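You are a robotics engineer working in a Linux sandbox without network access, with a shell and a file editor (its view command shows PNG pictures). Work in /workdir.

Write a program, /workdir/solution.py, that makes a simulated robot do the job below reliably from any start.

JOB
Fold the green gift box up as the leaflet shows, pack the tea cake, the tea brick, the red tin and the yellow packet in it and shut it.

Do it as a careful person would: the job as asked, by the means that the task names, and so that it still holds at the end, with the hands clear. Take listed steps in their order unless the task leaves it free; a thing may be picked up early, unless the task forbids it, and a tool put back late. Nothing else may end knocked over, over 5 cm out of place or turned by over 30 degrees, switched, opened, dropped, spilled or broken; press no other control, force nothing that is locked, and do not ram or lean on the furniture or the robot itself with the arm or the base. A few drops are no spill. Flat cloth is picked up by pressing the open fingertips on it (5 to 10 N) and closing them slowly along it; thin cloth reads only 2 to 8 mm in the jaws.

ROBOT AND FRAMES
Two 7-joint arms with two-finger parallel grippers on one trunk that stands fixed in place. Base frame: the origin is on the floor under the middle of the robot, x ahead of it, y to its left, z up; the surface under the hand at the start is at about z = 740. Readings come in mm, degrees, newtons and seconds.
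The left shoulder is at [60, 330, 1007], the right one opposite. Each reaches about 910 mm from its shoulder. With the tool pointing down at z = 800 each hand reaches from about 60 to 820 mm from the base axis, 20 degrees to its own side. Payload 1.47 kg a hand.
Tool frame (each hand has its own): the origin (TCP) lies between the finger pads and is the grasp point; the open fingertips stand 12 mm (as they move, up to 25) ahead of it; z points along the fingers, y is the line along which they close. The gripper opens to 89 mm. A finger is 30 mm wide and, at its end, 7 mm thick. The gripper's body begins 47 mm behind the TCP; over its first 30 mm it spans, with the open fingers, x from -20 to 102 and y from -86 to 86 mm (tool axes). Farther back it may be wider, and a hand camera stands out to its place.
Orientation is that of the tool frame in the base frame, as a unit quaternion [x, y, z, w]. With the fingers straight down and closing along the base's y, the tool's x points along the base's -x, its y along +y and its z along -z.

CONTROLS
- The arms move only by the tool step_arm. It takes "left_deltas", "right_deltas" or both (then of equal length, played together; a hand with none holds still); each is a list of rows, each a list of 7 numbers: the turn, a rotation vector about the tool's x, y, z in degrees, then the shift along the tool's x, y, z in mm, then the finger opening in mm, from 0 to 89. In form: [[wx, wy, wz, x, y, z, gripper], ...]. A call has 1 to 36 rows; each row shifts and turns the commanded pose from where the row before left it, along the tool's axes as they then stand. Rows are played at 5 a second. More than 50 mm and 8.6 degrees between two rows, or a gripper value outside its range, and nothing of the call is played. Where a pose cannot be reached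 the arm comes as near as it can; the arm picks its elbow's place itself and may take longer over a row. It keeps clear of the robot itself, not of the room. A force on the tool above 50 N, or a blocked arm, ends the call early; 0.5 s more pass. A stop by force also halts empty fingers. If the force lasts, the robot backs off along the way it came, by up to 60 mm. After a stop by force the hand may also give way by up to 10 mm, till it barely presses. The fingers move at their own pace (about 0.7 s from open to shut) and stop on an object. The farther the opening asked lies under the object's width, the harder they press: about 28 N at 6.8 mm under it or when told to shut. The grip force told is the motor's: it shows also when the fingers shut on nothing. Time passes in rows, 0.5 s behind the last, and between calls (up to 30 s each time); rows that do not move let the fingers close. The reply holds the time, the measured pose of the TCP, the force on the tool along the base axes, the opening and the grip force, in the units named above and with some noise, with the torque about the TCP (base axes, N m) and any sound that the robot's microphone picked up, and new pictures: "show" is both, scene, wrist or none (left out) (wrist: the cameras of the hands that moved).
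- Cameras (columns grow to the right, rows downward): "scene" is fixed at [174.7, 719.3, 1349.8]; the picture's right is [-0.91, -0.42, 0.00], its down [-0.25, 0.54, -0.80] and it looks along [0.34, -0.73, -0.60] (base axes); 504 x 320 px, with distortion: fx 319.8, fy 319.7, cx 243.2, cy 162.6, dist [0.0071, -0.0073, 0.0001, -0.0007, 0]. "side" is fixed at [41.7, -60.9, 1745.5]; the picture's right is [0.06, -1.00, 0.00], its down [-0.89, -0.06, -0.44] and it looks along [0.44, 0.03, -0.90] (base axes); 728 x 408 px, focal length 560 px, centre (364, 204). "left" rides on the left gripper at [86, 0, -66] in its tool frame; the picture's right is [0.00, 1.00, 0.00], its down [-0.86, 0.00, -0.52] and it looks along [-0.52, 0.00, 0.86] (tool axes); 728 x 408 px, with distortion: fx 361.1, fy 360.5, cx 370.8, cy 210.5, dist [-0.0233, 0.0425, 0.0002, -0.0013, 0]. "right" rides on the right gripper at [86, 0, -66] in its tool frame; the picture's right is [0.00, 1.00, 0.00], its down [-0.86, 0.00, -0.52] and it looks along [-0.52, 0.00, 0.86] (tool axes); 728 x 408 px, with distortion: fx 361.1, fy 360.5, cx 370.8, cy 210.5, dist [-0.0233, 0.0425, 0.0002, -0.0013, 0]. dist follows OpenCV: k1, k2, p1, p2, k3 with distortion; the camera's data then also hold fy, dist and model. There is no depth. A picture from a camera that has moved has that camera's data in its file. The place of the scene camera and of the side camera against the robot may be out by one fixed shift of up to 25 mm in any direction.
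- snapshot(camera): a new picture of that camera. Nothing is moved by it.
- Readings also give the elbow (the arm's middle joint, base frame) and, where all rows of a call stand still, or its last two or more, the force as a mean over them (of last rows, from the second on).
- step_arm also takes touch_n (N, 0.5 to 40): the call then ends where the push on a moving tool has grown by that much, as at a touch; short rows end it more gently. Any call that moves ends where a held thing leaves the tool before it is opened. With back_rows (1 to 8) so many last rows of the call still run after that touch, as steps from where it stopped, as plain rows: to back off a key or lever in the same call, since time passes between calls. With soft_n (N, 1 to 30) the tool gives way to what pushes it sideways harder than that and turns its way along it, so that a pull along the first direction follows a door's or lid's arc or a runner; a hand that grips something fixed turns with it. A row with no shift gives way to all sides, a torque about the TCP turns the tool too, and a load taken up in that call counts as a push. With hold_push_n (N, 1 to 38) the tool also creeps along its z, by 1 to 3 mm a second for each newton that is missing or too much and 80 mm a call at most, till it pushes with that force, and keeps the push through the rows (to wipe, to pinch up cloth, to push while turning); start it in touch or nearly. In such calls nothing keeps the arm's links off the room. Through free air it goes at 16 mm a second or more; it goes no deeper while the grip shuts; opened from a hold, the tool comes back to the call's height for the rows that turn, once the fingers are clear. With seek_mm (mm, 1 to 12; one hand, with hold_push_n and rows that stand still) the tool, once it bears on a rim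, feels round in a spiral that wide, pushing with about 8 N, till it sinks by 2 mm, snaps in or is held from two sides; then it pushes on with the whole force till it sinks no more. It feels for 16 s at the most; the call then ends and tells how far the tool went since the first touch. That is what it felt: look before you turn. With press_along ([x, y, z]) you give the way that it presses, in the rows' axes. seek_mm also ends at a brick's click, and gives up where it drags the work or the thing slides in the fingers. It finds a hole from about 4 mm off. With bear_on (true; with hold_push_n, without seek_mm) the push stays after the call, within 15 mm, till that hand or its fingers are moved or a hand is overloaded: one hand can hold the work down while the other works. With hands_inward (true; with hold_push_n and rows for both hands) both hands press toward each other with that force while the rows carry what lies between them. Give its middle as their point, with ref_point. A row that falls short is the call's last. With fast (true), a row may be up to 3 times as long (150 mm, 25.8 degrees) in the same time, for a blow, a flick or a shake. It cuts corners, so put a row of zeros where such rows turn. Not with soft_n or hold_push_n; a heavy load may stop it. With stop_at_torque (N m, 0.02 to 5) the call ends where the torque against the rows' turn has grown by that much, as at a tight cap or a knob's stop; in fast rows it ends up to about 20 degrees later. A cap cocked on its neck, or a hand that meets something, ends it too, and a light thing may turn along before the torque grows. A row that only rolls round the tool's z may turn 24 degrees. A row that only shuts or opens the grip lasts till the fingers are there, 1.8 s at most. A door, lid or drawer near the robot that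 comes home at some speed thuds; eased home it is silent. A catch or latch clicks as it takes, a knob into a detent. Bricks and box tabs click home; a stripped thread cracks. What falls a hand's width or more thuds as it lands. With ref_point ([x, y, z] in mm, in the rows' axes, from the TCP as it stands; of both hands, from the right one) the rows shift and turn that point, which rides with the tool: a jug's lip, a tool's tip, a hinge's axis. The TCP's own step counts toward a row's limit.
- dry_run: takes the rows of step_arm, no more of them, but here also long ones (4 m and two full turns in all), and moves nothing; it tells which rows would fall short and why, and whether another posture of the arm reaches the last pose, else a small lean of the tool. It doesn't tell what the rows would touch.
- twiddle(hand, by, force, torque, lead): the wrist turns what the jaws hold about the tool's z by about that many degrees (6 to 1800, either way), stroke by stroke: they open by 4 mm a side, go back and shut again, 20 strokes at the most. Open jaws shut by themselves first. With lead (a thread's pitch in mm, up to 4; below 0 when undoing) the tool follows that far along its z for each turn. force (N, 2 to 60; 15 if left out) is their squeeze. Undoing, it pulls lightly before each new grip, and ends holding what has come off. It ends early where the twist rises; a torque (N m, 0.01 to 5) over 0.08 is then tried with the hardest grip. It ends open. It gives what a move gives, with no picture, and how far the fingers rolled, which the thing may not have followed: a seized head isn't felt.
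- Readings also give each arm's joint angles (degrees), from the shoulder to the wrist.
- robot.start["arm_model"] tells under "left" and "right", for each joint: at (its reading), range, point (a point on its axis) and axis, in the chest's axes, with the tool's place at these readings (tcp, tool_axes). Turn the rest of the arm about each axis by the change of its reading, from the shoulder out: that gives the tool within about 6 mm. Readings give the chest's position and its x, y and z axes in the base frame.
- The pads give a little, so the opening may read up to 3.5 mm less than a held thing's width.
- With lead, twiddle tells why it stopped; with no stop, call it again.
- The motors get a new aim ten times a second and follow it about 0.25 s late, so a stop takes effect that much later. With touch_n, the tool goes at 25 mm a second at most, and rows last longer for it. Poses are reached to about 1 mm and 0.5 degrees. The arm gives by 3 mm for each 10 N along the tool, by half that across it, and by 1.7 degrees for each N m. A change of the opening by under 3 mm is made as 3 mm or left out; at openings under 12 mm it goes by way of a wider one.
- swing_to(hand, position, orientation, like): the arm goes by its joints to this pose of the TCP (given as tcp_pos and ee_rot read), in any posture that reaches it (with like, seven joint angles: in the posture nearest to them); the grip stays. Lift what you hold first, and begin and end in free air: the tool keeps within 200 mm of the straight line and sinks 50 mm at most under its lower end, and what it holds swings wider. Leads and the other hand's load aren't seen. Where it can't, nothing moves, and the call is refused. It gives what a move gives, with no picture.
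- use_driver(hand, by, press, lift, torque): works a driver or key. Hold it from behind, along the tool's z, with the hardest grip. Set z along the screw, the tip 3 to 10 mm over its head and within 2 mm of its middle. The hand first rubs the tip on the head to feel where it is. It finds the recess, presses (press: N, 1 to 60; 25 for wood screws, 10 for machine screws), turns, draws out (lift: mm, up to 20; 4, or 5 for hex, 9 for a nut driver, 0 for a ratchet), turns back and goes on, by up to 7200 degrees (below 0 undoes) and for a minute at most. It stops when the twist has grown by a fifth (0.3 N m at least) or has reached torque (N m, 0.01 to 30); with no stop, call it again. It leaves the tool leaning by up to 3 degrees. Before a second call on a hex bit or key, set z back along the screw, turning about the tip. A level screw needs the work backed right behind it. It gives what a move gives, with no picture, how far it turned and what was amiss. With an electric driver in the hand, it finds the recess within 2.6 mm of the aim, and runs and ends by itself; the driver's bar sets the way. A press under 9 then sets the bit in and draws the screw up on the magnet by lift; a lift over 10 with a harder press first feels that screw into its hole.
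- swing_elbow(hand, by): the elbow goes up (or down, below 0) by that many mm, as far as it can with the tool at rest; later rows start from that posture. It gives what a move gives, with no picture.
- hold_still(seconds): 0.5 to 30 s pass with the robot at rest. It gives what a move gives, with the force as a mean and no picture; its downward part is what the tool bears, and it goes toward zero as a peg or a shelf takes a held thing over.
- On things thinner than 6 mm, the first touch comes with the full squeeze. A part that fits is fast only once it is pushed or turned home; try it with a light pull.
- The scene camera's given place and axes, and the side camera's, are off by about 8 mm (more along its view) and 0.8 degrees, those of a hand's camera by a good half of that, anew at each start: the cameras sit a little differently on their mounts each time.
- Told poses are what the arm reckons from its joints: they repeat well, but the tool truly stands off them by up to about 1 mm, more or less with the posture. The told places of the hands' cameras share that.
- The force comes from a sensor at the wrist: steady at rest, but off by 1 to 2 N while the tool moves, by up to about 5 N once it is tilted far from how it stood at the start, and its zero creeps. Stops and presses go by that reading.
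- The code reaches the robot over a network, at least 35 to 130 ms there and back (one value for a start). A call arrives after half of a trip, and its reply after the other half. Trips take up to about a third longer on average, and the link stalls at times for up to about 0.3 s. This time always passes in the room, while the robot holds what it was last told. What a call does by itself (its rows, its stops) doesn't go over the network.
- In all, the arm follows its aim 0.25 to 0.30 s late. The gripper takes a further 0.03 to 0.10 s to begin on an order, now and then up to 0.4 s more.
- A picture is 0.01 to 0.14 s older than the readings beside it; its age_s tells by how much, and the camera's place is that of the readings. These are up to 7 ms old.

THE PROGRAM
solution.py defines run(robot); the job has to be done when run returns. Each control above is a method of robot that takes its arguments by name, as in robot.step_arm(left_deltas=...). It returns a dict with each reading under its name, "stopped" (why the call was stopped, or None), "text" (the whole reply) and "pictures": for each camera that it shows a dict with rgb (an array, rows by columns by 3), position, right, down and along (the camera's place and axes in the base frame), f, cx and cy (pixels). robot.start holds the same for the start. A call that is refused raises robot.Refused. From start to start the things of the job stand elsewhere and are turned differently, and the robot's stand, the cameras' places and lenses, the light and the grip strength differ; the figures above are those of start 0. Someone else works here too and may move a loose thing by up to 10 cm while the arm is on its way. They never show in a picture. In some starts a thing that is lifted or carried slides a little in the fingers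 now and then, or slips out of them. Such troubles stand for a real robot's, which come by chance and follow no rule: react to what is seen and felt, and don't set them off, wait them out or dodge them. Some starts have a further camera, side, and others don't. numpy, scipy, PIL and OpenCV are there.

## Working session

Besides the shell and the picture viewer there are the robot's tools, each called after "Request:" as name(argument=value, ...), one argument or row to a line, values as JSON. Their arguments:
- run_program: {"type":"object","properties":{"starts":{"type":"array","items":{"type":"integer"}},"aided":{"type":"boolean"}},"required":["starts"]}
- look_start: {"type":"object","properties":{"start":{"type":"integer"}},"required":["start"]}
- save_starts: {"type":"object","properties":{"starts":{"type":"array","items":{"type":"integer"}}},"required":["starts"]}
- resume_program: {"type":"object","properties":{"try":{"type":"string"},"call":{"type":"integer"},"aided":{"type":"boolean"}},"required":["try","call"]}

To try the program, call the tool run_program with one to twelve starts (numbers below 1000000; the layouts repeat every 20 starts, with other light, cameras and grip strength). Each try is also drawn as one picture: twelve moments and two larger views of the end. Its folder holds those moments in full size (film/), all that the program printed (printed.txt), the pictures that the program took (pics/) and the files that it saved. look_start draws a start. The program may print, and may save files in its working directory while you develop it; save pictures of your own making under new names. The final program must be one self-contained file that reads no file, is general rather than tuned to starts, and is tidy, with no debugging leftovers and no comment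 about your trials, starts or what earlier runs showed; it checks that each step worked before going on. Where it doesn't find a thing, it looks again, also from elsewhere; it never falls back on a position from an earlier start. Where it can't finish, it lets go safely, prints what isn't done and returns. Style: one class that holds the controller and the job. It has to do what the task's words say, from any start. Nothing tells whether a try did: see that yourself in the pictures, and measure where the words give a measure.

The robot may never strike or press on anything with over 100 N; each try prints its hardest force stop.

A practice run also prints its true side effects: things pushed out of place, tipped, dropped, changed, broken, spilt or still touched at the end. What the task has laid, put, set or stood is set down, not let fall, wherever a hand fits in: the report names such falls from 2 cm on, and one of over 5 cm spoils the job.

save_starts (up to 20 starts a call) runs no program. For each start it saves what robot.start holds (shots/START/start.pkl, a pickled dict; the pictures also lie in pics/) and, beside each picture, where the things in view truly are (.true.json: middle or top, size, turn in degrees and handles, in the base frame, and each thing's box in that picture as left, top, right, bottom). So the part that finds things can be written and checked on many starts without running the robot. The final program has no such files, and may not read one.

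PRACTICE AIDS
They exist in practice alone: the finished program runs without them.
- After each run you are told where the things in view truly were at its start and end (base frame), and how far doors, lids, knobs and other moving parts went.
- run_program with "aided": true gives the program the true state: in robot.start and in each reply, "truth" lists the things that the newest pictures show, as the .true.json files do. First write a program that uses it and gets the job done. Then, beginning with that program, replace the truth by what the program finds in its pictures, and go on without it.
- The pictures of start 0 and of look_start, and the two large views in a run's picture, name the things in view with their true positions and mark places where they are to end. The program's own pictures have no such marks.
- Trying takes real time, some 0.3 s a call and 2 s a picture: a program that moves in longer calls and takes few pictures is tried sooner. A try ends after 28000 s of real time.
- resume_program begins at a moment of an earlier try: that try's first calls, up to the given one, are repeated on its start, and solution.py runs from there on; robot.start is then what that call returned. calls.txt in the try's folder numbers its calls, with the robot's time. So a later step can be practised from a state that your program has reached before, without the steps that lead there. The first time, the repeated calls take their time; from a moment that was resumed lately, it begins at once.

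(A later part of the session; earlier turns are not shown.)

```bash
cd /workdir; cat src/00_head.py src/05_dev.py src/10_const.py src/12_model.py src/20_arm.py
```

```text
"""Folds the green gift box, packs the four teas in it and shuts it.

Box frame: origin on the table under the middle of the box's floor, y toward the lid, z up.
Lengths are in mm, angles in degrees, forces in N.
"""
import re
from collections import namedtuple
from functools import partial
from itertools import product

import cv2
import numpy as np
from scipy.spatial.distance import cdist
from scipy.spatial.transform import Rotation

X, Y, Z = np.eye(3)
HANDS = ("left", "right")
OTHER = {"left": "right", "right": "left"}

# A way point: the place of the fingertips' middle, the tool's axes and the opening.
Pose = namedtuple("Pose", "tip axes gap")
# How an arm can work through way points: the first of them, their widest opening and the joint angles above and at them.
Plan = namedtuple("Plan", "merit hand flipped start gap trail")
# A panel on a level crease: a point on the crease, the way it points while flat, its length and how far to bend it.
Flap = namedtuple("Flap", "name crease out length overfold")
# A step of the job: what to do, how to tell that it is done and the groups of creases that it may leave at any angle.
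Step = namedtuple("Step", "goal action done doubtful")


class Failure(Exception):
    """A step that could not be done."""


def sind(angle):
    return np.sin(np.radians(angle))


def cosd(angle):
    return np.cos(np.radians(angle))


def unit(vector):
    return np.asarray(vector, float) / np.linalg.norm(vector)


def turn(axis, angle):
    return Rotation.from_rotvec(unit(axis) * np.radians(angle)).as_matrix()


def wrap(angle, period=360):
    return (angle + period / 2) % period - period / 2


def aim(along, camera_side):
    """Tool axes with the fingers along one direction and the camera toward another."""
    z = unit(along)
    x = unit(camera_side - z * (camera_side @ z))
    return np.column_stack([x, np.cross(z, x), z])


def tip_lead(gap):
    """How far the fingertips stand ahead of the TCP at an opening."""
    return float(np.interp(gap, [0, 15, 30, 50, 70, 89], [24.1, 24.8, 24.6, 22.6, 18.6, 12.2]))
import pickle, time
ARM={'left': {'at': [39.02, -17.59, -15.07, 122.69, -4.7, 74.37, -154.1], 'range': [[-175.0, 175.0], [-116.0, 118.0], [-175.0, 175.0], [-3.0, 181.0], [-175.0, 175.0], [-95.0, 178.0], [-175.0, 175.0]], 'point': [[60.0, 330.0, 0.0], [60.0, 330.0, 0.0], [-8.8, 385.8, 279.3], [37.3, 365.9, 294.6], [355.6, 218.5, 276.8], [355.6, 218.5, 276.8], [424.0, 185.4, 179.8]], 'axis': [[0.0, 0.0, -1.0], [0.6296, 0.7769, 0.0], [0.2348, -0.1903, -0.9532], [0.4154, 0.9062, -0.0786], [-0.8664, 0.4205, 0.2692], [0.4367, 0.8996, 0.0003], [-0.0003, -0.0002, 1.0]], 'slides': [False, False, False, False, False, False, False], 'tcp': [424.0, 185.4, 30.0], 'tool_axes': [[-1.0, -0.0001, -0.0003], [-0.0001, 1.0, 0.0002], [0.0003, 0.0002, -1.0]]}, 'right': {'at': [85.84, -22.77, -51.11, 115.88, -17.88, 79.39, -139.61], 'range': [[-175.0, 175.0], [-116.0, 118.0], [-175.0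, 175.0], [-3.0, 181.0], [-175.0, 175.0], [-95.0, 178.0], [-175.0, 175.0]], 'point': [[60.0, -330.0, 0.0], [60.0, -330.0, 0.0], [51.8, -443.1, 270.2], [94.7, -415.8, 282.9], [376.8, -206.9, 292.5], [376.8, -206.9, 292.5], [434.8, -157.6, 195.5]], 'axis': [[0.0, 0.0, 1.0], [-0.9974, 0.0726, 0.0], [-0.0281, -0.3861, 0.922], [-0.5741, 0.7614, 0.3013], [0.7486, 0.6371, -0.1838], [-0.6482, 0.7615, -0.0005], [0.0006, -0.0002, -1.0]], 'slides': [False, False, False, False, False, False, False], 'tcp': [434.8, -157.7, 45.7], 'tool_axes': [[-1.0, -0.0004, -0.0006], [-0.0004, 1.0, -0.0002], [0.0006, -0.0002, -1.0]]}}
np.set_printoptions(precision=1,suppress=True,linewidth=200)
def log(*a,**k): print(*a,**k)
DEEP=True; TEAS_LOG=False
SH={'front wall':'front','wall top':'top','inner wall':'inner','back wall':'back','lid':'lid','lid flap':'tuck','right lid wing':'right wing','left lid wing':'left wing',**{n:n for n in ('right front ear','left front ear','right back ear','left back ear','right side','left side')}}
def truth(job,o,setbox=False):
    a={}
    for t in o.get('truth',[]):
        n=t['name'].replace('green gift box ','')
        if n in SH: a[SH[n]]=t['now']
        elif n=='green gift box':
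            a['box']=(*t['centre'],t['yaw'],t['tilt'])
            if setbox: job.expect({'x':t['centre'][0],'y':t['centre'][1],'yaw':t['yaw']})
        elif 'centre' in t: job.__dict__.setdefault('tr',{})[n]=t
    job.__dict__.setdefault('ang',{}).update(a); return a
def see(job,msg='',cams=('side',),setbox=False,quiet=False):
    a={}
    for c in cams: a.update(truth(job,job.robot.snapshot(camera=c if c in job.robot.start.get('pictures',{}) else 'scene'),setbox))
    if not quiet: print('SEE',msg,' '.join(f'{k}={v}' for k,v in sorted(a.items()) if k=='box' or abs(v)>.9))
    return a

# Balls that cover a hand, its camera and its wrist: x, y, z in the tool frame and the radius.
HAND_BALLS = [(0, -22, -78, 35), (0, 22, -78, 35), (0, 0, -115, 44), (-40, 0, -105, 27), (95, 0, -82, 26),
              (62, 0, -118, 16), (0, 0, -155, 44), (0, 0, -195, 48), (0, 0, -245, 54)]
LEAFLET_WIDTH, LEAFLET_HEIGHT, LEAFLET_LEAN = 420.0, 265.0, 28.0

CARD, WALL, LID = 3.0, 50.0, 153.0
# A crease springs back to about three fifths of the angle that it was bent to.
SIDES = [Flap("right side", np.array([86.5, 0, 1.5]), X, 47.5, 158), Flap("left side", np.array([-86.5, 0, 1.5]), -X, 47.5, 158)]
WINGS = [Flap("right wing", np.array([82, 219, 1.5]), X, 39, 140), Flap("left wing", np.array([-82, 219, 1.5]), -X, 39, 140)]
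TUCK = Flap("tuck", np.array([0, 281.5, 1.5]), Y, 40, 140)
FRONT = Flap("front", np.array([0, -81.6, 1.5]), -Y, 100, 90)
INNER = Flap("inner", np.array([0, -135, 2]), -Y, 46.5, 180)
EAR_OVERFOLD = {1: 152, -1: 145}
# The creases that stay fixed once the front wall's tabs are home.
LOCKED = {"front": 90, "top": 87, "inner": 93, "right side": 90, "left side": 90, "right front ear": 90, "left front ear": 90}
# How far each crease has to stay bent for the next steps to work.
LEAST_FOLD = {"right side": 79, "left side": 79, "right back ear": 85, "left back ear": 85, "right front ear": 78, "left front ear": 78,
              "front": 82, "right wing": 73, "left wing": 73, "tuck": 73, "back": 82}

def mirrored(half):
    """The outline of a panel that is symmetric in x, from its right half."""
    return half + [(-x, y) for x, y in half[::-1]]


def both_sides(name, parent, outline):
    return {"right " + name: (parent.format("right"), outline),
            "left " + name: (parent.format("left"), [(-x, y) for x, y in outline[::-1]])}


# The flat blank: each panel's parent and outline. Its crease runs from the first corner to the last, the panel to the right.
PANELS = {"floor": (None, mirrored([(86.5, -81.6), (86.5, 81.6)])),
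          "front": ("floor", mirrored([(-89, -81.6), (-89, -128.7)])),
          "top": ("front", mirrored([(-85, -128.7), (-84.5, -135.4)])),
          "inner": ("top", mirrored([(-84.5, -135.4), (-81.5, -181.5), (-66, -181.5), (-63, -184.5), (-33, -184.5), (-30, -181.5)])),
          "back": ("floor", mirrored([(87.3, 81.6), (87.3, 128.5)])),
          "lid": ("back", mirrored([(83, 128.5), (83, 281.5)])),
          "tuck": ("lid", mirrored([(78, 281.5), (66, 322)])),
          **both_sides("side", "floor", [(86.5, -78.2), (134.2, -78.2), (134.2, 78.2), (86.5, 78.2)]),
          **both_sides("front ear", "{} side", [(90.5, -78.2), (90.5, -138.8), (122.3, -138.8), (132.4, -119.5), (132.4, -78.2)]),
          **both_sides("back ear", "{} side", [(132.4, 78.2), (132.4, 112.5), (122.5, 132.8), (90.5, 132.8), (90.5, 78.2)]),
          **both_sides("wing", "lid", [(82, 135.8), (91, 137.5), (105, 149.5), (113.5, 162), (121.5, 178.5), (121.5, 261.2), (82, 276.5)])}
WOOD = np.array([160, 115, 62])  # Pictures are balanced so that the table has this colour.

# A hand camera's picture, free of distortion: its colours, where they are not hidden, and the camera's lens, place and axes.
Sight = namedtuple("Sight", "hand rgb clear lens place axes")
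# Where a pattern matches best (base frame), and how well on a scale up to 1.
Match = namedtuple("Match", "score spot heading")


def ramp(value, low, high):
    return np.clip((value - low) / (high - low), 0, 1)


def shares(rgb):
    return np.moveaxis(rgb / (rgb.sum(axis=-1, keepdims=True) + 10), -1, 0)


def greenness(rgb):
    red, green, _ = shares(rgb)
    return ramp(green - red, -0.095, 0.08)


def redness(rgb):
    red, green, blue = shares(rgb)
    return ramp(red - 2 * green + blue, 0, 0.08)


def yellowness(rgb):
    _, green, blue = shares(rgb)
    return ramp(green - blue, 0.18, 0.22) * (1 - greenness(rgb))


def whiteness(rgb):
    return ramp(shares(rgb)[2], 0.22, 0.25) * ramp(greenness(rgb), 0.9, 0.6) * (1 - redness(rgb)) * ramp(rgb[..., 1], 70, 100)


def woodness(rgb):
    return ramp(np.abs(shares(rgb) - shares(WOOD)[:, None, None]).max(axis=0), 0.055, 0.035)


def ink(rgb):
    """Dark marks on a ground of the table's colour."""
    ground = cv2.morphologyEx(rgb, cv2.MORPH_CLOSE, np.ones((13, 13)))
    return ramp(1 - rgb[..., 0] / (ground[..., 0] + 1), 0.06, 0.35) * cv2.erode(woodness(ground), np.ones((5, 5)))


def spans(x, y, length, width, grown=0.0):
    return (np.abs(x) < length / 2 + grown) & (np.abs(y) < width / 2 + grown)


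# Patterns tell, at places in a thing's own frame, where a colour should be and where it should not.

def blank_pattern(x, y):
    inside = spans(x, y + 3, 268, 272) | spans(x, y - 218, 242, 100) | spans(x, y - 50, 166, 466) | spans(x, y - 300, 144, 42)
    return inside, spans(x, y - 68, 268, 506, 25) & ~inside


def leaflet_pattern(x, y):
    """The white margin along the leaflet's foot; x points to its back."""
    inside = spans(x - 10, y, 20, LEAFLET_WIDTH)
    return inside, spans(x + 5, y, 50, LEAFLET_WIDTH + 120) & ~inside


def edge_pattern(x, y):
    """The table's front edge."""
    return spans(x - 12, y, 24, 1000), spans(x + 12, y, 24, 1000)


def rim(beyond):
    return np.abs(beyond + 3.5) < 3.5, np.abs(beyond - 3.5) < 3.5


def round_rim(diameter):
    return lambda x, y: rim(np.hypot(x, y) - diameter / 2)


def square_rim(length, width):
    return lambda x, y: rim(np.maximum(np.abs(x) - length / 2, np.abs(y) - width / 2))


def brick_pattern(x, y):
    """The brick has the table's colour: what shows there are its emblem, its lettering and its shaded rim."""
    marks = (np.hypot(x / 8, (y - 4) / 4.5) < 1) | spans(x, y + 9.5, 36, 5) | (spans(x, y, 58, 42, 1.5) & ~spans(x, y, 58, 42))
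    return marks, spans(x, y, 58, 42) & ~marks


# What shows of a thing: a pattern in a colour at some heights, the turn that leaves it the same and the least score to trust.
Sign = namedtuple("Sign", "colour pattern heights period least")
# A tea: the width that goes between the fingers, the turn that leaves it the same (0: any), its place in the box and its signs.
Tea = namedtuple("Tea", "name width symmetry place signs")
TEAS = [Tea("tea cake", 56, 0, (-36, -31), [Sign(whiteness, round_rim(56), [15], 1, 0.55)]),
        Tea("tea brick", 42, 180, (38, -30), [Sign(woodness, square_rim(58, 42), [22], 180, 0.6), Sign(ink, brick_pattern, [19], 360, 0.22)]),
        Tea("red tin", 53, 0, (-36, 37), [Sign(redness, round_rim(53), [CARD, 21], 1, 0.38)]),
        Tea("yellow packet", 50, 90, (37, 38.5), [Sign(yellowness, square_rim(50, 50), [CARD, 21], 90, 0.38)])]

OVERVIEWS = [(420, 270), (600, 380), (330, 440)]
PLACE_DOUBT = {"x": 100, "y": 100, "yaw": 20}
MOUNT_DOUBT = dict(enumerate([5, 5, 7, 0.5, 0.5, 0.5]))
class GiftBoxJob:
    """The controller of both arms and the job."""

    def __init__(self, robot):
        self.robot = robot
        self.state = robot.start
        self.table = 740.0
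        self.origin, self.yaw = np.zeros(2), 0.0
        self.folds = {name: 0.0 for name in PANELS if name != "floor"}
        self.locked, self.clicks, self.alarms = {}, 0, 0
        self.leaflet, self.table_edge = None, 0.0
        self.teas, self.set_down, self.sights = {}, {}, []
        self.tints, self.mounts = {}, {hand: np.zeros(6) for hand in HANDS}
        self.chain = {hand: self.read_chain(hand) for hand in HANDS}
        self.gap = {hand: float(np.clip(self.state[hand + "_gripper_width"], 0, 89)) for hand in HANDS}
        self.aimed = {hand: self.measured(hand) for hand in HANDS}
        self.flipped = {hand: False for hand in HANDS}
        self.zero = {hand: np.zeros(3) for hand in HANDS}
        self.corners = np.zeros((1, 3))

    # ---- readings and frames

    def measured(self, hand):
        return (np.array(self.state[hand + "_tcp_pos"], float),
                Rotation.from_quat(self.state[hand + "_ee_rot"]).as_matrix())

    def joints(self, hand):
        return np.array(self.state[hand + "_joint angles"], float)

    def width(self, hand):
        return self.state[hand + "_gripper_width"]

    def force(self, hand):
        """The force on the tool along the box's axes."""
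        return turn(Z, -self.yaw) @ (np.array(self.state[hand + "_ft_force"]) - self.zero[hand])

    def to_base(self, points):
        return np.asarray(points, float) @ turn(Z, self.yaw).T + [*self.origin, self.table]

    def to_box(self, points):
        return (np.asarray(points, float) - [*self.origin, self.table]) @ turn(Z, self.yaw)

    def tcp_of(self, pose, flipped):
        axes = turn(Z, self.yaw) @ pose.axes * ([-1, -1, 1] if flipped else 1)
        return self.to_base(pose.tip) - axes[:, 2] * tip_lead(pose.gap), axes, pose.gap

    def pose(self, hand, aimed=True):
        """The commanded or the measured pose of a hand in the box frame."""
        tcp, axes = self.aimed[hand] if aimed else self.measured(hand)
        tip = self.to_box(tcp + axes[:, 2] * tip_lead(self.gap[hand]))
        return Pose(tip, turn(Z, -self.yaw) @ axes * ([-1, -1, 1] if self.flipped[hand] else 1), self.gap[hand])

    # ---- arm model

    def read_chain(self, hand):
        model = self.state["arm_model"][hand] if "arm_model" in self.state else ARM[hand]
        chest, place = np.array(self.state["chest axes"]).T, np.array(self.state["chest position"])
        axes = np.array([unit(chest @ axis) for axis in model["axis"]])
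        return {"at": np.array(model["at"]), "range": np.array(model["range"]), "axes": axes,
                "cross": np.array([np.cross(np.eye(3), axis) for axis in axes]),
                "points": np.array(model["point"]) @ chest.T + place,
                "tcp": chest @ model["tcp"] + place, "tool": chest @ np.array(model["tool_axes"]).T}

    def forward(self, hand, joints):
        """For rows of joint angles: the TCP, the tool's axes and each joint's point and axis."""
        chain, count = self.chain[hand], len(joints)
        turned, shift = np.tile(np.eye(3), (count, 1, 1)), np.zeros((count, 3))
        angles = np.radians(joints - chain["at"])[:, :, None, None]
        steps = np.eye(3) + np.sin(angles) * chain["cross"] + (1 - np.cos(angles)) * (chain["cross"] @ chain["cross"])
        points, axes = np.empty((count, 7, 3)), np.empty((count, 7, 3))
< truncated lines 294-329 >
... of joint angles: their middles and radii."""
        tcp, tool, points, _ = self.forward(hand, joints)
        balls = np.array(HAND_BALLS + [ball for side in (-1, 1) for ball in (
            (0, side * (gap / 2 + 3), 5, 17), (0, side * (gap / 2 + 8), -22, 18), (0, side * (40 + gap / 3), -46 - gap / 5, 17))])
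        on_hand = tcp[:, None] + balls[:, :3] @ tool.transpose(0, 2, 1)
        share = np.linspace(0, 1, 7)[:, None]
        forearm = points[:, None, 5] + share * (points[:, None, 3] - points[:, None, 5])
        upper = points[:, None, 3] + share[1:6] * (points[:, None, 1] - points[:, None, 3])
        return np.concatenate([on_hand, forearm, upper], axis=1), np.r_[balls[:, 3], 56, 60, [66] * 10]

    def clearance(self, hand, joints, gap):
        """For rows of joint angles: the least distance to the leaflet, and of the hand's body to the table, the box and the teas."""
        middles, radii = self.spheres(hand, joints, gap)
        body, bulk = middles[:, radii > 20], radii[radii > 20] - 10
        things = np.vstack([self.to_base(self.corners), *([*seen.spot, self.table + 28] for seen in self.teas.values())])
        return min((self.from_leaflet(middles) - radii).min(), (body[..., 2] - self.table - bulk).min(),
                   (np.linalg.norm(body[:, :8, None] - things, axis=3) - bulk[:8, None]).min())

    def apart(self, hand, joints, gap, other_joints=None, other_gap=None):
        """The least distance between the arms over rows of joint angles; the other arm stays put if none are given."""
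        other = OTHER[hand]
        if other_joints is None:
            other_joints, other_gap = self.joints(other)[None], self.gap[other]
        (ours, radii), (theirs, their_radii) = self.spheres(hand, joints, gap), self.spheres(other, other_joints, other_gap)
        return (np.linalg.norm(ours[:, :, None] - theirs[:, None], axis=3) - radii[:, None] - their_radii).min()

    def from_leaflet(self, points):
        """Distance of points (base frame) from the leaflet and its stand."""
        if self.leaflet is None:
            return np.full(points.shape[:-1], 1e3)
        local = (points - [*self.leaflet.spot, self.table]) @ turn(Z, self.leaflet.heading)
        outside = np.stack([local[..., 2] * sind(LEAFLET_LEAN) - local[..., 0] * cosd(LEAFLET_LEAN),
                            np.abs(local[..., 1]) - LEAFLET_WIDTH / 2, local[..., 2] - LEAFLET_HEIGHT], axis=-1)
        return np.linalg.norm(np.maximum(outside, 0), axis=-1) + np.minimum(outside.max(axis=-1), 0)

    # ---- motion

    @staticmethod
    def row_count(start, goal, step, swing):
        angle = np.degrees(Rotation.from_matrix(start[1].T @ goal[1]).magnitude())
        return int(max(np.linalg.norm(goal[0] - start[0]) / step, angle / swing)) + 1

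    @staticmethod
    def between(start, goal, count):
        spin = Rotation.from_matrix(start[1].T @ goal[1]).as_rotvec()
        return [(start[0] + share * (goal[0] - start[0]), start[1] @ Rotation.from_rotvec(share * spin).as_matrix(), goal[2])
                for share in np.arange(1, count + 1) / count]

    def track(self, start, goals, step=45.0, swing=8.0):
        """Cuts straight moves between TCP poses into rows of at most so many mm and degrees."""
        return [row for a, b in zip([start, *goals], goals) for row in self.between(a, b, self.row_count(a, b, step, swing))]

    def present(self, hand):
        return (*self.aimed[hand], self.gap[hand])

    def play(self, tracks, carrying=False, **options):
        """Plays equally long tracks of TCP poses for one hand or both; tells whether they ran to their end."""
        first, slips = 0, 0
        while first < max(map(len, tracks.values())):
            deltas = {}
            for hand, track in tracks.items():
                rows = deltas[hand + "_deltas"] = []
                for goal in track[first:first + 36]:
                    last = self.aimed[hand]
                    spin = Rotation.from_matrix(last[1].T @ goal[1]).as_rotvec(degrees=True)
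                    shift = last[1].T @ (goal[0] - last[0])
                    spin, shift = spin / max(1, np.linalg.norm(spin) / 8.5), shift / max(1, np.linalg.norm(shift) / 49)
                    self.aimed[hand] = last[0] + last[1] @ shift, last[1] @ Rotation.from_rotvec(spin, degrees=True).as_matrix()
                    self.gap[hand] = float(np.clip(goal[2], 0, 89))
                    rows.append([*map(float, spin), *map(float, shift), self.gap[hand]])
            self.state = self.robot.step_arm(**deltas, **options)
            self.clicks += sum(line.count("click") for line in self.state["text"].splitlines() if line.startswith("heard"))
            stop = self.state["stopped"] or ""
            if not stop and "out of reach" not in self.state["text"]:
                first += 36
                continue
            pushes = {hand: [self.present(hand)] * 2 for hand in HANDS
                      if hand not in tracks and np.linalg.norm(self.aimed[hand][0] - self.measured(hand)[0]) > 3}
            self.aimed.update({hand: self.measured(hand) for hand in (HANDS if stop else tracks)})
            if "touch_n" not in options: log("CUT", [l[-110:] for l in self.state["text"].split("\n") if "out of reach" in l], self.state["stopped"]) #D
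            # Card that a finger merely lets go of counts as a lost thing too, which is no reason to stop.
            row = re.search(r"row (\d+)", stop)
            if carrying or "left the tool" not in stop or slips > 5:
                return False
            # A stop ends the other hand's push, too.
            if pushes:
                self.play(pushes, carrying=True)
            first, slips = first + (max(int(row[1]) - 1, 0) if row else len(rows) - 1), slips + 1
        return True

    def move_both(self, ways, step=45.0, swing=8.0, **options):
        """Moves hands together through their way points in the box frame; tells whether they got to the last."""
        goals = {hand: [self.present(hand)] + [self.tcp_of(pose, self.flipped[hand]) for pose in way] for hand, way in ways.items()}
        counts = np.max([[self.row_count(a, b, step, swing) for a, b in zip(poses, poses[1:])] for poses in goals.values()], axis=0)
        return self.play({hand: [row for a, b, count in zip(poses, poses[1:], counts) for row in self.between(a, b, count)]
                          for hand, poses in goals.items()}, **options)

    def move(self, hand, way, **options):
        return self.move_both({hand: way}, **options)

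    def shift(self, hand, by, gap=None, **options):
        now = self.pose(hand)
        return self.move(hand, [Pose(now.tip + by, now.axes, now.gap if gap is None else gap)], **options)

    def rest(self, hand, rows=2):
        self.move(hand, [self.pose(hand)] * rows)

    # ---- getting from place to place

    def headroom(self):
        """The height at which the TCP passes over everything but the leaflet."""
        return self.table + max(150, self.corners[:, 2].max() + 60)

    def raised(self, pose):
        return (np.array([*pose[0][:2], max(pose[0][2], self.headroom())]), *pose[1:])

    def postures(self, hand, tcp, axes):
        """Joint angles that reach a pose, with the elbow from upright to well out."""
        reach = tcp - self.chain[hand]["points"][0]
        bearing = np.degrees(np.arctan2(reach[1], reach[0])) * (1 if hand == "right" else -1)
        seeds = np.array([[bearing + out, lift, -out, 120, wrist, 60, 0]
                          for out, lift, wrist in ((0, 5, 0), (65, -20, -20), (75, -50, -50))], float)
        _, tool, _, hinges = self.forward(hand, seeds)
        seeds[:, 6] = np.degrees(np.arctan2((np.cross(tool[:, :, 0], axes[:, 0]) * hinges[:, 6]).sum(axis=1), tool[:, :, 0] @ axes[:, 0]))
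        joints, miss = self.solve(hand, seeds, tcp, axes, 20)
        joints[:, 6] = wrap(joints[:, 6])
        return joints[miss < 3]

    def plans(self, hand, way, flips=(False, True)):
        """The postures in which an arm can work through way points, best first."""
        found, gap = [], max(pose.gap for pose in way)
        for flipped in flips:
            goals = [self.tcp_of(pose, flipped) for pose in way]
            goals.insert(0, self.raised(goals[0]))
            seeds = self.postures(hand, *goals[0][:2])
            if len(seeds):
                trails, room = self.follow(hand, seeds, self.track(goals[0], goals))
                marks = np.cumsum([self.row_count(a, b, 45, 8) for a, b in zip([goals[0], *goals], goals)]) - 1
                for i, joints in enumerate(seeds):
                    merit = min(room[i], self.clearance(hand, trails[:, i], gap), 25) - np.abs(joints - self.joints(hand)).max() / 80
                    found.append(Plan(merit, hand, flipped, way[0], gap, trails[marks, i]))
        return sorted(found, key=lambda plan: -plan.merit)

    def best_plan(self, ways, hands=HANDS, flips=(False, True)):
        """The best plan for any of these hands and ways, and its way; each way comes with a handicap, the least first."""
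        found = []
        for handicap, way in ways:
            if any(entry[0] > 24 - handicap for entry in found):
                break
            found += [(plan.merit - handicap, plan, way) for hand in hands for plan in self.plans(hand, way, flips)[:1]]
        merit, plan, way = max(found, key=lambda entry: entry[0], default=(0, None, None))
        if plan is None or plan.merit < -6:
            raise Failure("no arm reaches the place for the next step")
        log("plan", plan.hand, "%.0f" % plan.merit, plan.flipped, round(plan.merit - merit)) if merit < 18 else 0 #D
        return plan, way

    def best_pair(self, choices):
        """The best plans for both hands to work together, and their ways.

        A choice holds ways for one hand and ways for the other, each under a label; earlier ones are preferred.
        """
        found = []
        for (rank, (first_ways, second_ways)), hand in product(enumerate(choices), HANDS):
            if any(entry[0] > 22 - 3 * rank for entry in found):
                break
            firsts, seconds = ([(plan, index, label) for index, (label, way) in enumerate(ways) for plan in self.plans(arm, way)[:4]
                                if plan.merit > -10] for arm, ways in ((hand, first_ways), (OTHER[hand], second_ways)))
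            for (first, i, first_label), (second, j, second_label) in product(firsts, seconds):
                trail = first.trail if len(first.trail) == len(second.trail) else first.trail[-1:]
                apart = self.apart(hand, trail, first.gap, second.trail, second.gap)
                merit = min(first.merit, second.merit, apart - 5) + (first.merit + second.merit + min(apart, 80)) / 20
                found.append((merit - i - j - 3 * rank, (first, second), (first_label, second_label), (round(apart), rank, i, j)))
        merit, plans, labels, info = max(found, key=lambda entry: entry[0], default=(-99, None, None, 0))
        log("pair %.0f" % merit, plans and (plans[0].hand, round(plans[0].merit), round(plans[1].merit), *info)) #D
        if merit < -12:
            raise Failure("the arms don't reach the places for the next step together")
        return plans, labels

    @staticmethod
    def resting(roll, outward=0):
        """Joint angles that hold a hand high up at its own side."""
        return np.array([-10 - outward, -20, 0, 130, 0, 70, roll], float)

    def room_along(self, hand, stops, gap):
        """The least distance to anything while an arm swings through these postures."""
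        trail = np.vstack([np.linspace(a, b, 14) for a, b in zip([self.joints(hand), *stops], stops)])[2:-1]
        middles, radii = self.spheres(hand, trail, gap)
        above = (middles[:, :, 2] - radii).min() - (self.headroom() - 85)
        return min(self.clearance(hand, trail, gap), self.apart(hand, trail, gap) - 10, above)

    def rise(self, hand):
        if self.aimed[hand][0][2] < self.headroom() - 5:
            self.play({hand: self.track(self.present(hand), [self.raised(self.present(hand))])})

    def travel(self, plan, alone=True):
        """Goes over the top to where a plan begins; a hand that works alone sends the other out of its way."""
        hand, goal = plan.hand, plan.trail[0]
        self.rise(hand)
        direct = np.vstack([np.linspace(self.joints(hand), goal, 10)[3:], plan.trail])
        if alone and self.apart(hand, direct, max(plan.gap, self.gap[hand])) < 30:
            self.park(OTHER[hand], plan)
        before, after = self.resting(self.joints(hand)[6]), self.resting(goal[6])
        higher = [self.solve(hand, joints[None], at[0] + 110 * Z, axes[0], 8)[0][0] for joints in (self.joints(hand), goal)
                  for at, axes, _, _ in [self.forward(hand, joints[None])]]
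        routes = [[], higher[1:], higher, [before], [after], [before, after], [after, higher[1]], [higher[0], before, after, higher[1]]]
        for stop in max(routes, key=lambda stops: min(self.room_along(hand, stops + [goal], self.gap[hand]), 25) - 2 * len(stops)):
            self.swing(hand, stop)
        self.swing(hand, goal, self.raised(self.tcp_of(plan.start, plan.flipped)))
        self.flipped[hand] = plan.flipped
        if not self.move(hand, [plan.start] * 4):
            raise Failure(f"the {hand} hand was stopped on its way")
        log("arrived", hand, self.measured(hand)[0] - self.aimed[hand][0]) if np.linalg.norm(self.measured(hand)[0] - self.aimed[hand][0]) > 1.5 else 0 #D
        log("posture", hand, self.joints(hand) - plan.trail[1]) if np.abs(self.joints(hand) - plan.trail[1]).max() > 10 else 0 #D
        self.zero[hand], self.aimed[hand] = np.array(self.state[hand + "_ft_force"]), self.measured(hand)
        return hand

    def swing(self, hand, joints, target=None):
        """Takes an arm by its joints to a posture; if that is refused, the hand goes there in a straight line."""
        tcp, axes = target[:2] if target else (part[0] for part in self.forward(hand, joints[None])[:2])
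        if np.abs(joints - self.joints(hand)).max() < 3:
            return
        try:
            self.state = self.robot.swing_to(hand=hand, position=tcp.tolist(), like=joints.tolist(),
                                             orientation=Rotation.from_matrix(axes).as_quat().tolist())
        except self.robot.Refused as refusal:
            log("swing refused", str(refusal)[:150]) #D
            self.play({hand: self.track(self.present(hand), [(tcp, axes, self.gap[hand])])})
        self.aimed[hand] = self.measured(hand)

    def park(self, hand, plan=None):
        """Takes a hand out of the way to its own side, farther out if the other hand's plan needs it."""
        self.rise(hand)
        for outward in (0, 20, 40):
            joints = self.resting(self.joints(hand)[6], outward)
            if plan is None or self.apart(hand, joints[None], self.gap[hand], plan.trail, plan.gap) > 40:
                break
        self.swing(hand, joints)
```

```bash
cd /workdir; sed -n 64,104p src/20_arm.py; cat src/24_vision.py
```

```text
    def forward(self, hand, joints):
        """For rows of joint angles: the TCP, the tool's axes and each joint's point and axis."""
        chain, count = self.chain[hand], len(joints)
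        turned, shift = np.tile(np.eye(3), (count, 1, 1)), np.zeros((count, 3))
        angles = np.radians(joints - chain["at"])[:, :, None, None]
        steps = np.eye(3) + np.sin(angles) * chain["cross"] + (1 - np.cos(angles)) * (chain["cross"] @ chain["cross"])
        points, axes = np.empty((count, 7, 3)), np.empty((count, 7, 3))
        for i in range(7):
            points[:, i], axes[:, i] = turned @ chain["points"][i] + shift, turned @ chain["axes"][i]
            turned = turned @ steps[:, i]
            shift = points[:, i] - turned @ chain["points"][i]
        return turned @ chain["tcp"] + shift, turned @ chain["tool"], points, axes

    def solve(self, hand, joints, tcp, axes, rounds=3):
        """Moves rows of joint angles the shortest way to a pose, as the robot does; also gives what is left over."""
        for _ in range(rounds):
            at, tool, points, hinges = self.forward(hand, joints)
            error = np.hstack([(tcp - at) / 300, Rotation.from_matrix(axes @ tool.transpose(0, 2, 1)).as_rotvec()])
            jacobian = np.concatenate([np.cross(hinges, at[:, None] - points) / 300, hinges], axis=2)
            step = jacobian @ np.linalg.solve(jacobian.transpose(0, 2, 1) @ jacobian + 1e-4 * np.eye(6), error[..., None])
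            step = np.degrees(step[..., 0])
            joints = joints + step / np.maximum(1, np.abs(step).max(axis=1, keepdims=True) / 20)
        return joints, 300 * np.abs(error).max(axis=1)

    def follow(self, hand, joints, track):
        """The joint angles along a track (steps, candidates, 7) and each candidate's room to its limits in degrees."""
        trail, room = [joints], np.full(len(joints), 90.0)
        low, high = self.chain[hand]["range"].T
        for tcp, axes, _ in track:
            joints, miss = self.solve(hand, joints, tcp, axes)
            room = np.min([room, (joints - low).min(axis=1), (high - joints).min(axis=1), joints[:, 3] - 25,
                           45 - np.abs(joints - trail[-1]).max(axis=1), np.where(miss < 3, 90, -miss)], axis=0)
            trail.append(joints)
        return np.array(trail[1:]), room

    def give(self, hand, force):
        """How far beyond a thing the hand has to aim to push it with this force (box frame)."""
        tcp, _, points, hinges = self.forward(hand, self.joints(hand)[None])
        levers = np.cross(hinges[0, :4], tcp[0] - points[0, :4]) @ turn(Z, self.yaw)
        return (0.21 * np.eye(3) + 1.08e-6 * levers.T @ levers) @ force


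    # ---- pictures

    def sight(self, hand):
        """Takes a picture with a hand's camera."""
        picture = self.robot.snapshot(camera=hand)["pictures"][hand]
        lens = np.array([[picture["f"], 0, picture["cx"]], [0, picture.get("fy", picture["f"]), picture["cy"]], [0, 0, 1]])
        rgb = cv2.undistort(np.ascontiguousarray(picture["rgb"]), lens, np.array(picture.get("dist", [0] * 5), float)).astype(np.float32)
        if hand not in self.tints:
            lit = rgb[rgb.sum(axis=2) > 120]
            by_warmth = lit[np.argsort(lit[:, 0] / (lit[:, 1] + 1))]
            self.tints[hand] = (WOOD / np.median(by_warmth[len(lit) * 5 // 10:len(lit) * 9 // 10], axis=0)).astype(np.float32)
        rgb *= self.tints[hand]
        sight = Sight(hand, rgb, None, lens, np.array(picture["position"], float),
                      np.column_stack([picture["right"], picture["down"], picture["along"]]))
        hidden = (rgb.max(axis=2) < np.where(self.covered(sight, hand), 45, 4)) | self.covered(sight, OTHER[hand])
        return sight._replace(clear=cv2.erode(np.float32(~hidden), np.ones((7, 7)), borderValue=0))

    def covered(self, sight, hand):
        """The part of a picture that an arm may cover."""
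        mask = np.zeros(sight.rgb.shape[:2], np.uint8)
        middles, radii = self.spheres(hand, self.joints(hand)[None], self.gap[hand])
        for point, radius in zip(self.in_camera(sight, middles[0]), radii):
            if point[2] > radius:
                cv2.circle(mask, np.round(self.pixels(sight, point)).astype(int).tolist(), int(1.3 * radius * sight.lens[0, 0] / point[2]), 1, -1)
        return mask > 0

    def in_camera(self, sight, points, mount=None):
        """Points of the base frame in a camera's frame; a mount is the camera's shift and turn from its told place."""
        mount = self.mounts[sight.hand] if mount is None else mount
        return ((points - sight.place) @ sight.axes - mount[:3]) @ Rotation.from_rotvec(mount[3:], degrees=True).as_matrix()

    @staticmethod
    def pixels(sight, points):
        return points[..., :2] / np.maximum(points[..., 2:], 1) * np.diag(sight.lens)[:2] + sight.lens[:2, 2]

    def coloured(self, sights, colour, points):
        """How much of a colour the pictures show at a grid of points; nearer cameras count more."""
        amount, weight = 0, 1e-3
        for sight in sights:
            seen = self.in_camera(sight, points)
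            where = self.pixels(sight, seen).astype(np.float32)
            worth = cv2.remap(sight.clear, where, None, cv2.INTER_LINEAR) * (400 / np.maximum(seen[..., 2], 100)) ** 4
            amount, weight = amount + worth * colour(cv2.remap(sight.rgb, where, None, cv2.INTER_LINEAR)), weight + worth
        return (amount / weight).astype(np.float32)

    def search(self, sights, colour, pattern, size, heights, headings, middle=(600, 0), extent=(450, 700), grain=2.0):
        """Looks within so far of a spot for a pattern of a size, whose colour shows at all these heights over the table."""
        xs, ys = (np.arange(at - far, at + far, grain) for at, far in zip(middle, extent))
        amount = np.min([self.coloured(sights, colour, np.stack(np.broadcast_arrays(xs[:, None], ys, self.table + height), axis=-1))
                         for height in heights], axis=0)
        best = Match(-1, None, 0)
        across = grain * np.arange(-int(size / grain), int(size / grain) + 1)
        for heading in headings:
            inside, outside = pattern(across[:, None] * cosd(heading) + across * sind(heading), across * cosd(heading) - across[:, None] * sind(heading))
            scores = cv2.filter2D(amount, -1, (inside / inside.sum() - outside / outside.sum()).astype(np.float32), borderType=cv2.BORDER_CONSTANT)
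            i, j = np.unravel_index(scores.argmax(), scores.shape)
            if scores[i, j] > best.score:
                best = Match(float(scores[i, j]), np.array([xs[i], ys[j]]), float(heading))
        return best

    @staticmethod
    def faces(folds):
        """Each panel's corners on its inner and its outer face (box frame) with the creases at these angles, the lowest first."""
        frames, faces = {"floor": (np.eye(3), np.zeros(3))}, {}
        for name, (parent, outline) in PANELS.items():
            corners = np.c_[outline, np.full(len(outline), CARD / 2)]
            if parent:
                (axes, shift), bent = frames[parent], turn(corners[0] - corners[-1], folds[name])
                frames[name] = axes @ bent, shift + axes @ (corners[0] - bent @ corners[0])
            axes, shift = frames[name]
            faces[name] = corners @ axes.T + shift + np.array([1, -1])[:, None, None] * CARD / 2 * axes[:, 2]
        return dict(sorted(faces.items(), key=lambda item: item[1][..., 2].mean()))

    def placed(self, points, values):
        """Points of the box in the base frame, with the box where the values have it."""
        return points @ turn(Z, values["yaw"]).T + [values["x"], values["y"], self.table]

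    def drawn(self, sight, shrink, values):
        """How green each pixel of a shrunk picture would be; the card's cut edges are not green."""
        faces = self.faces(values)
        mount = np.array([values.get(i, known) for i, known in enumerate(self.mounts[sight.hand])])
        points = self.in_camera(sight, self.placed(np.vstack([pair.reshape(-1, 3) for pair in faces.values()]), values), mount)
        pixels = np.round(16 * np.clip((self.pixels(sight, points) + 0.5) * 3 / shrink - 0.5, -1e5, 1e5)).astype(np.int32)
        size = np.array(sight.clear.shape) // shrink
        image, first = np.zeros(3 * size, np.uint8), 0
        for name, pair in faces.items():
            inner, outer = slice(first, first + len(pair[0])), slice(first + len(pair[0]), first + 2 * len(pair[0]))
            first = outer.stop
            near, far = (inner, outer) if (points[outer][0] - points[inner][0]) @ points[inner][0] > 0 else (outer, inner)
            if pair[..., 2].max() > 2 * CARD:
                cv2.fillPoly(image, [pixels[far]], 255 * (name in ("front", "top", "inner", "back", "lid")), shift=4)
            cv2.fillPoly(image, [pixels[near]], 255, shift=4)
        return cv2.resize(image, size[::-1].tolist(), interpolation=cv2.INTER_AREA).astype(np.float32) / 255

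    def without_teas(self, sight, values):
        """Where a picture is clear and shows neither a tea nor, once packing has begun, the inside of the box."""
        clear, cube = sight.clear.copy(), np.array(list(product((-1, 1), (-1, 1), (0, 1))))
        blocks = [cube * [30, 30, 24] + [*seen.spot, self.table] for seen in self.teas.values()]
        if self.set_down:
            blocks.append(self.placed(cube * [72, 68, 24], values))
        for points in (self.in_camera(sight, block) for block in blocks):
            if points[:, 2].min() > 30:
                cv2.fillConvexPoly(clear, cv2.convexHull(np.round(self.pixels(sight, points)).astype(np.int32)), 0)
        return clear

    @staticmethod
    def shrunk(image, shrink):
        rows, columns = np.array(image.shape) // shrink
        return cv2.resize(image[:rows * shrink, :columns * shrink], (int(columns), int(rows)), interpolation=cv2.INTER_AREA)

    def comparer(self, sights, shrink, about):
        """A function that tells, pixel by pixel, how the box as some values describe it differs from the shrunk pictures."""
        seen = [(self.shrunk(greenness(sight.rgb) * clear, shrink), self.shrunk(clear, shrink))
                for sight in sights for clear in [self.without_teas(sight, about)]]
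        return lambda values: np.concatenate([cv2.GaussianBlur(self.drawn(sight, shrink, values) * clear - green, (0, 0), 1).ravel()
                                              for sight, (green, clear) in zip(sights, seen)])

    def belief(self):
        return {"x": self.origin[0], "y": self.origin[1], "yaw": self.yaw, **self.folds}

    def believe(self, values):
        self.origin, self.yaw = np.array([values["x"], values["y"]]), values["yaw"]
        self.folds = {name: values[name] for name in self.folds}
        self.corners = np.vstack([np.linspace(inner, np.roll(inner, 1, axis=0), 4, endpoint=False).reshape(-1, 3)
                                  for inner, _ in self.faces(self.folds).values()])

    def expect(self, folds):
        self.believe({**self.belief(), **folds})

    def fitted(self, sights, values, doubts, shrinks):
        """Adjusts the values that are in doubt (by so much each) till the box looks as in the pictures."""
        names, doubt = list(doubts), np.array(list(doubts.values()), float)
        nudge = np.array([{"x": 0.6, "y": 0.6, "yaw": 0.2, 0: 0.6, 1: 0.6, 2: 1, 3: 0.1, 4: 0.1, 5: 0.15}.get(name, 1.2) for name in names])
        first = numbers = np.array([values[name] for name in names], float)
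        for shrink in shrinks:
            compare = self.comparer(sights, shrink, {**values, **dict(zip(names, numbers))})

            def misses(numbers):
                return compare({**values, **dict(zip(names, numbers))})

            for _ in range(3 if shrink < 8 else 8):
                slopes = np.array([(misses(numbers + step) - misses(numbers - step)) / (2 * step.sum()) for step in np.diag(nudge * shrink)])
                change = np.linalg.solve(slopes @ slopes.T * shrink + np.diag(doubt ** -2),
                                         slopes @ misses(numbers) * shrink + (numbers - first) / doubt ** 2)
                numbers = numbers - change
                if np.abs(change / nudge).max() < 0.4 * shrink:
                    break
        return {**values, **dict(zip(names, numbers))}

    def likeliest(self, sights, values, grid, shrink):
        """Tries every combination of some values on a grid, and keeps the one that looks most as in the pictures."""
        compare = self.comparer(sights, shrink, values)
        return min(({**values, **dict(zip(grid, numbers))} for numbers in product(*grid.values())), key=lambda tried:
                   shrink * (compare(tried) ** 2).sum() + sum(abs(tried[name] - values[name]) for name in grid) / 20)

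    def misfit(self, sights, values):
        """The share of the box's picture, with the green that adjoins it and a margin, that is not as the values have it."""
        near = []
        for sight in sights:
            drawn = self.drawn(sight, 2, values) > 0.5
            _, patches = cv2.connectedComponents((drawn | (self.shrunk(greenness(sight.rgb) * sight.clear, 2) > 0.8)).astype(np.uint8))
            near.append(cv2.dilate(np.isin(patches, patches[drawn]).astype(np.float32), np.ones((9, 9))).ravel())
        return (self.comparer(sights, 2, values)(values) ** 2 * np.concatenate(near)).sum() / (np.sum(near) + 1)
```

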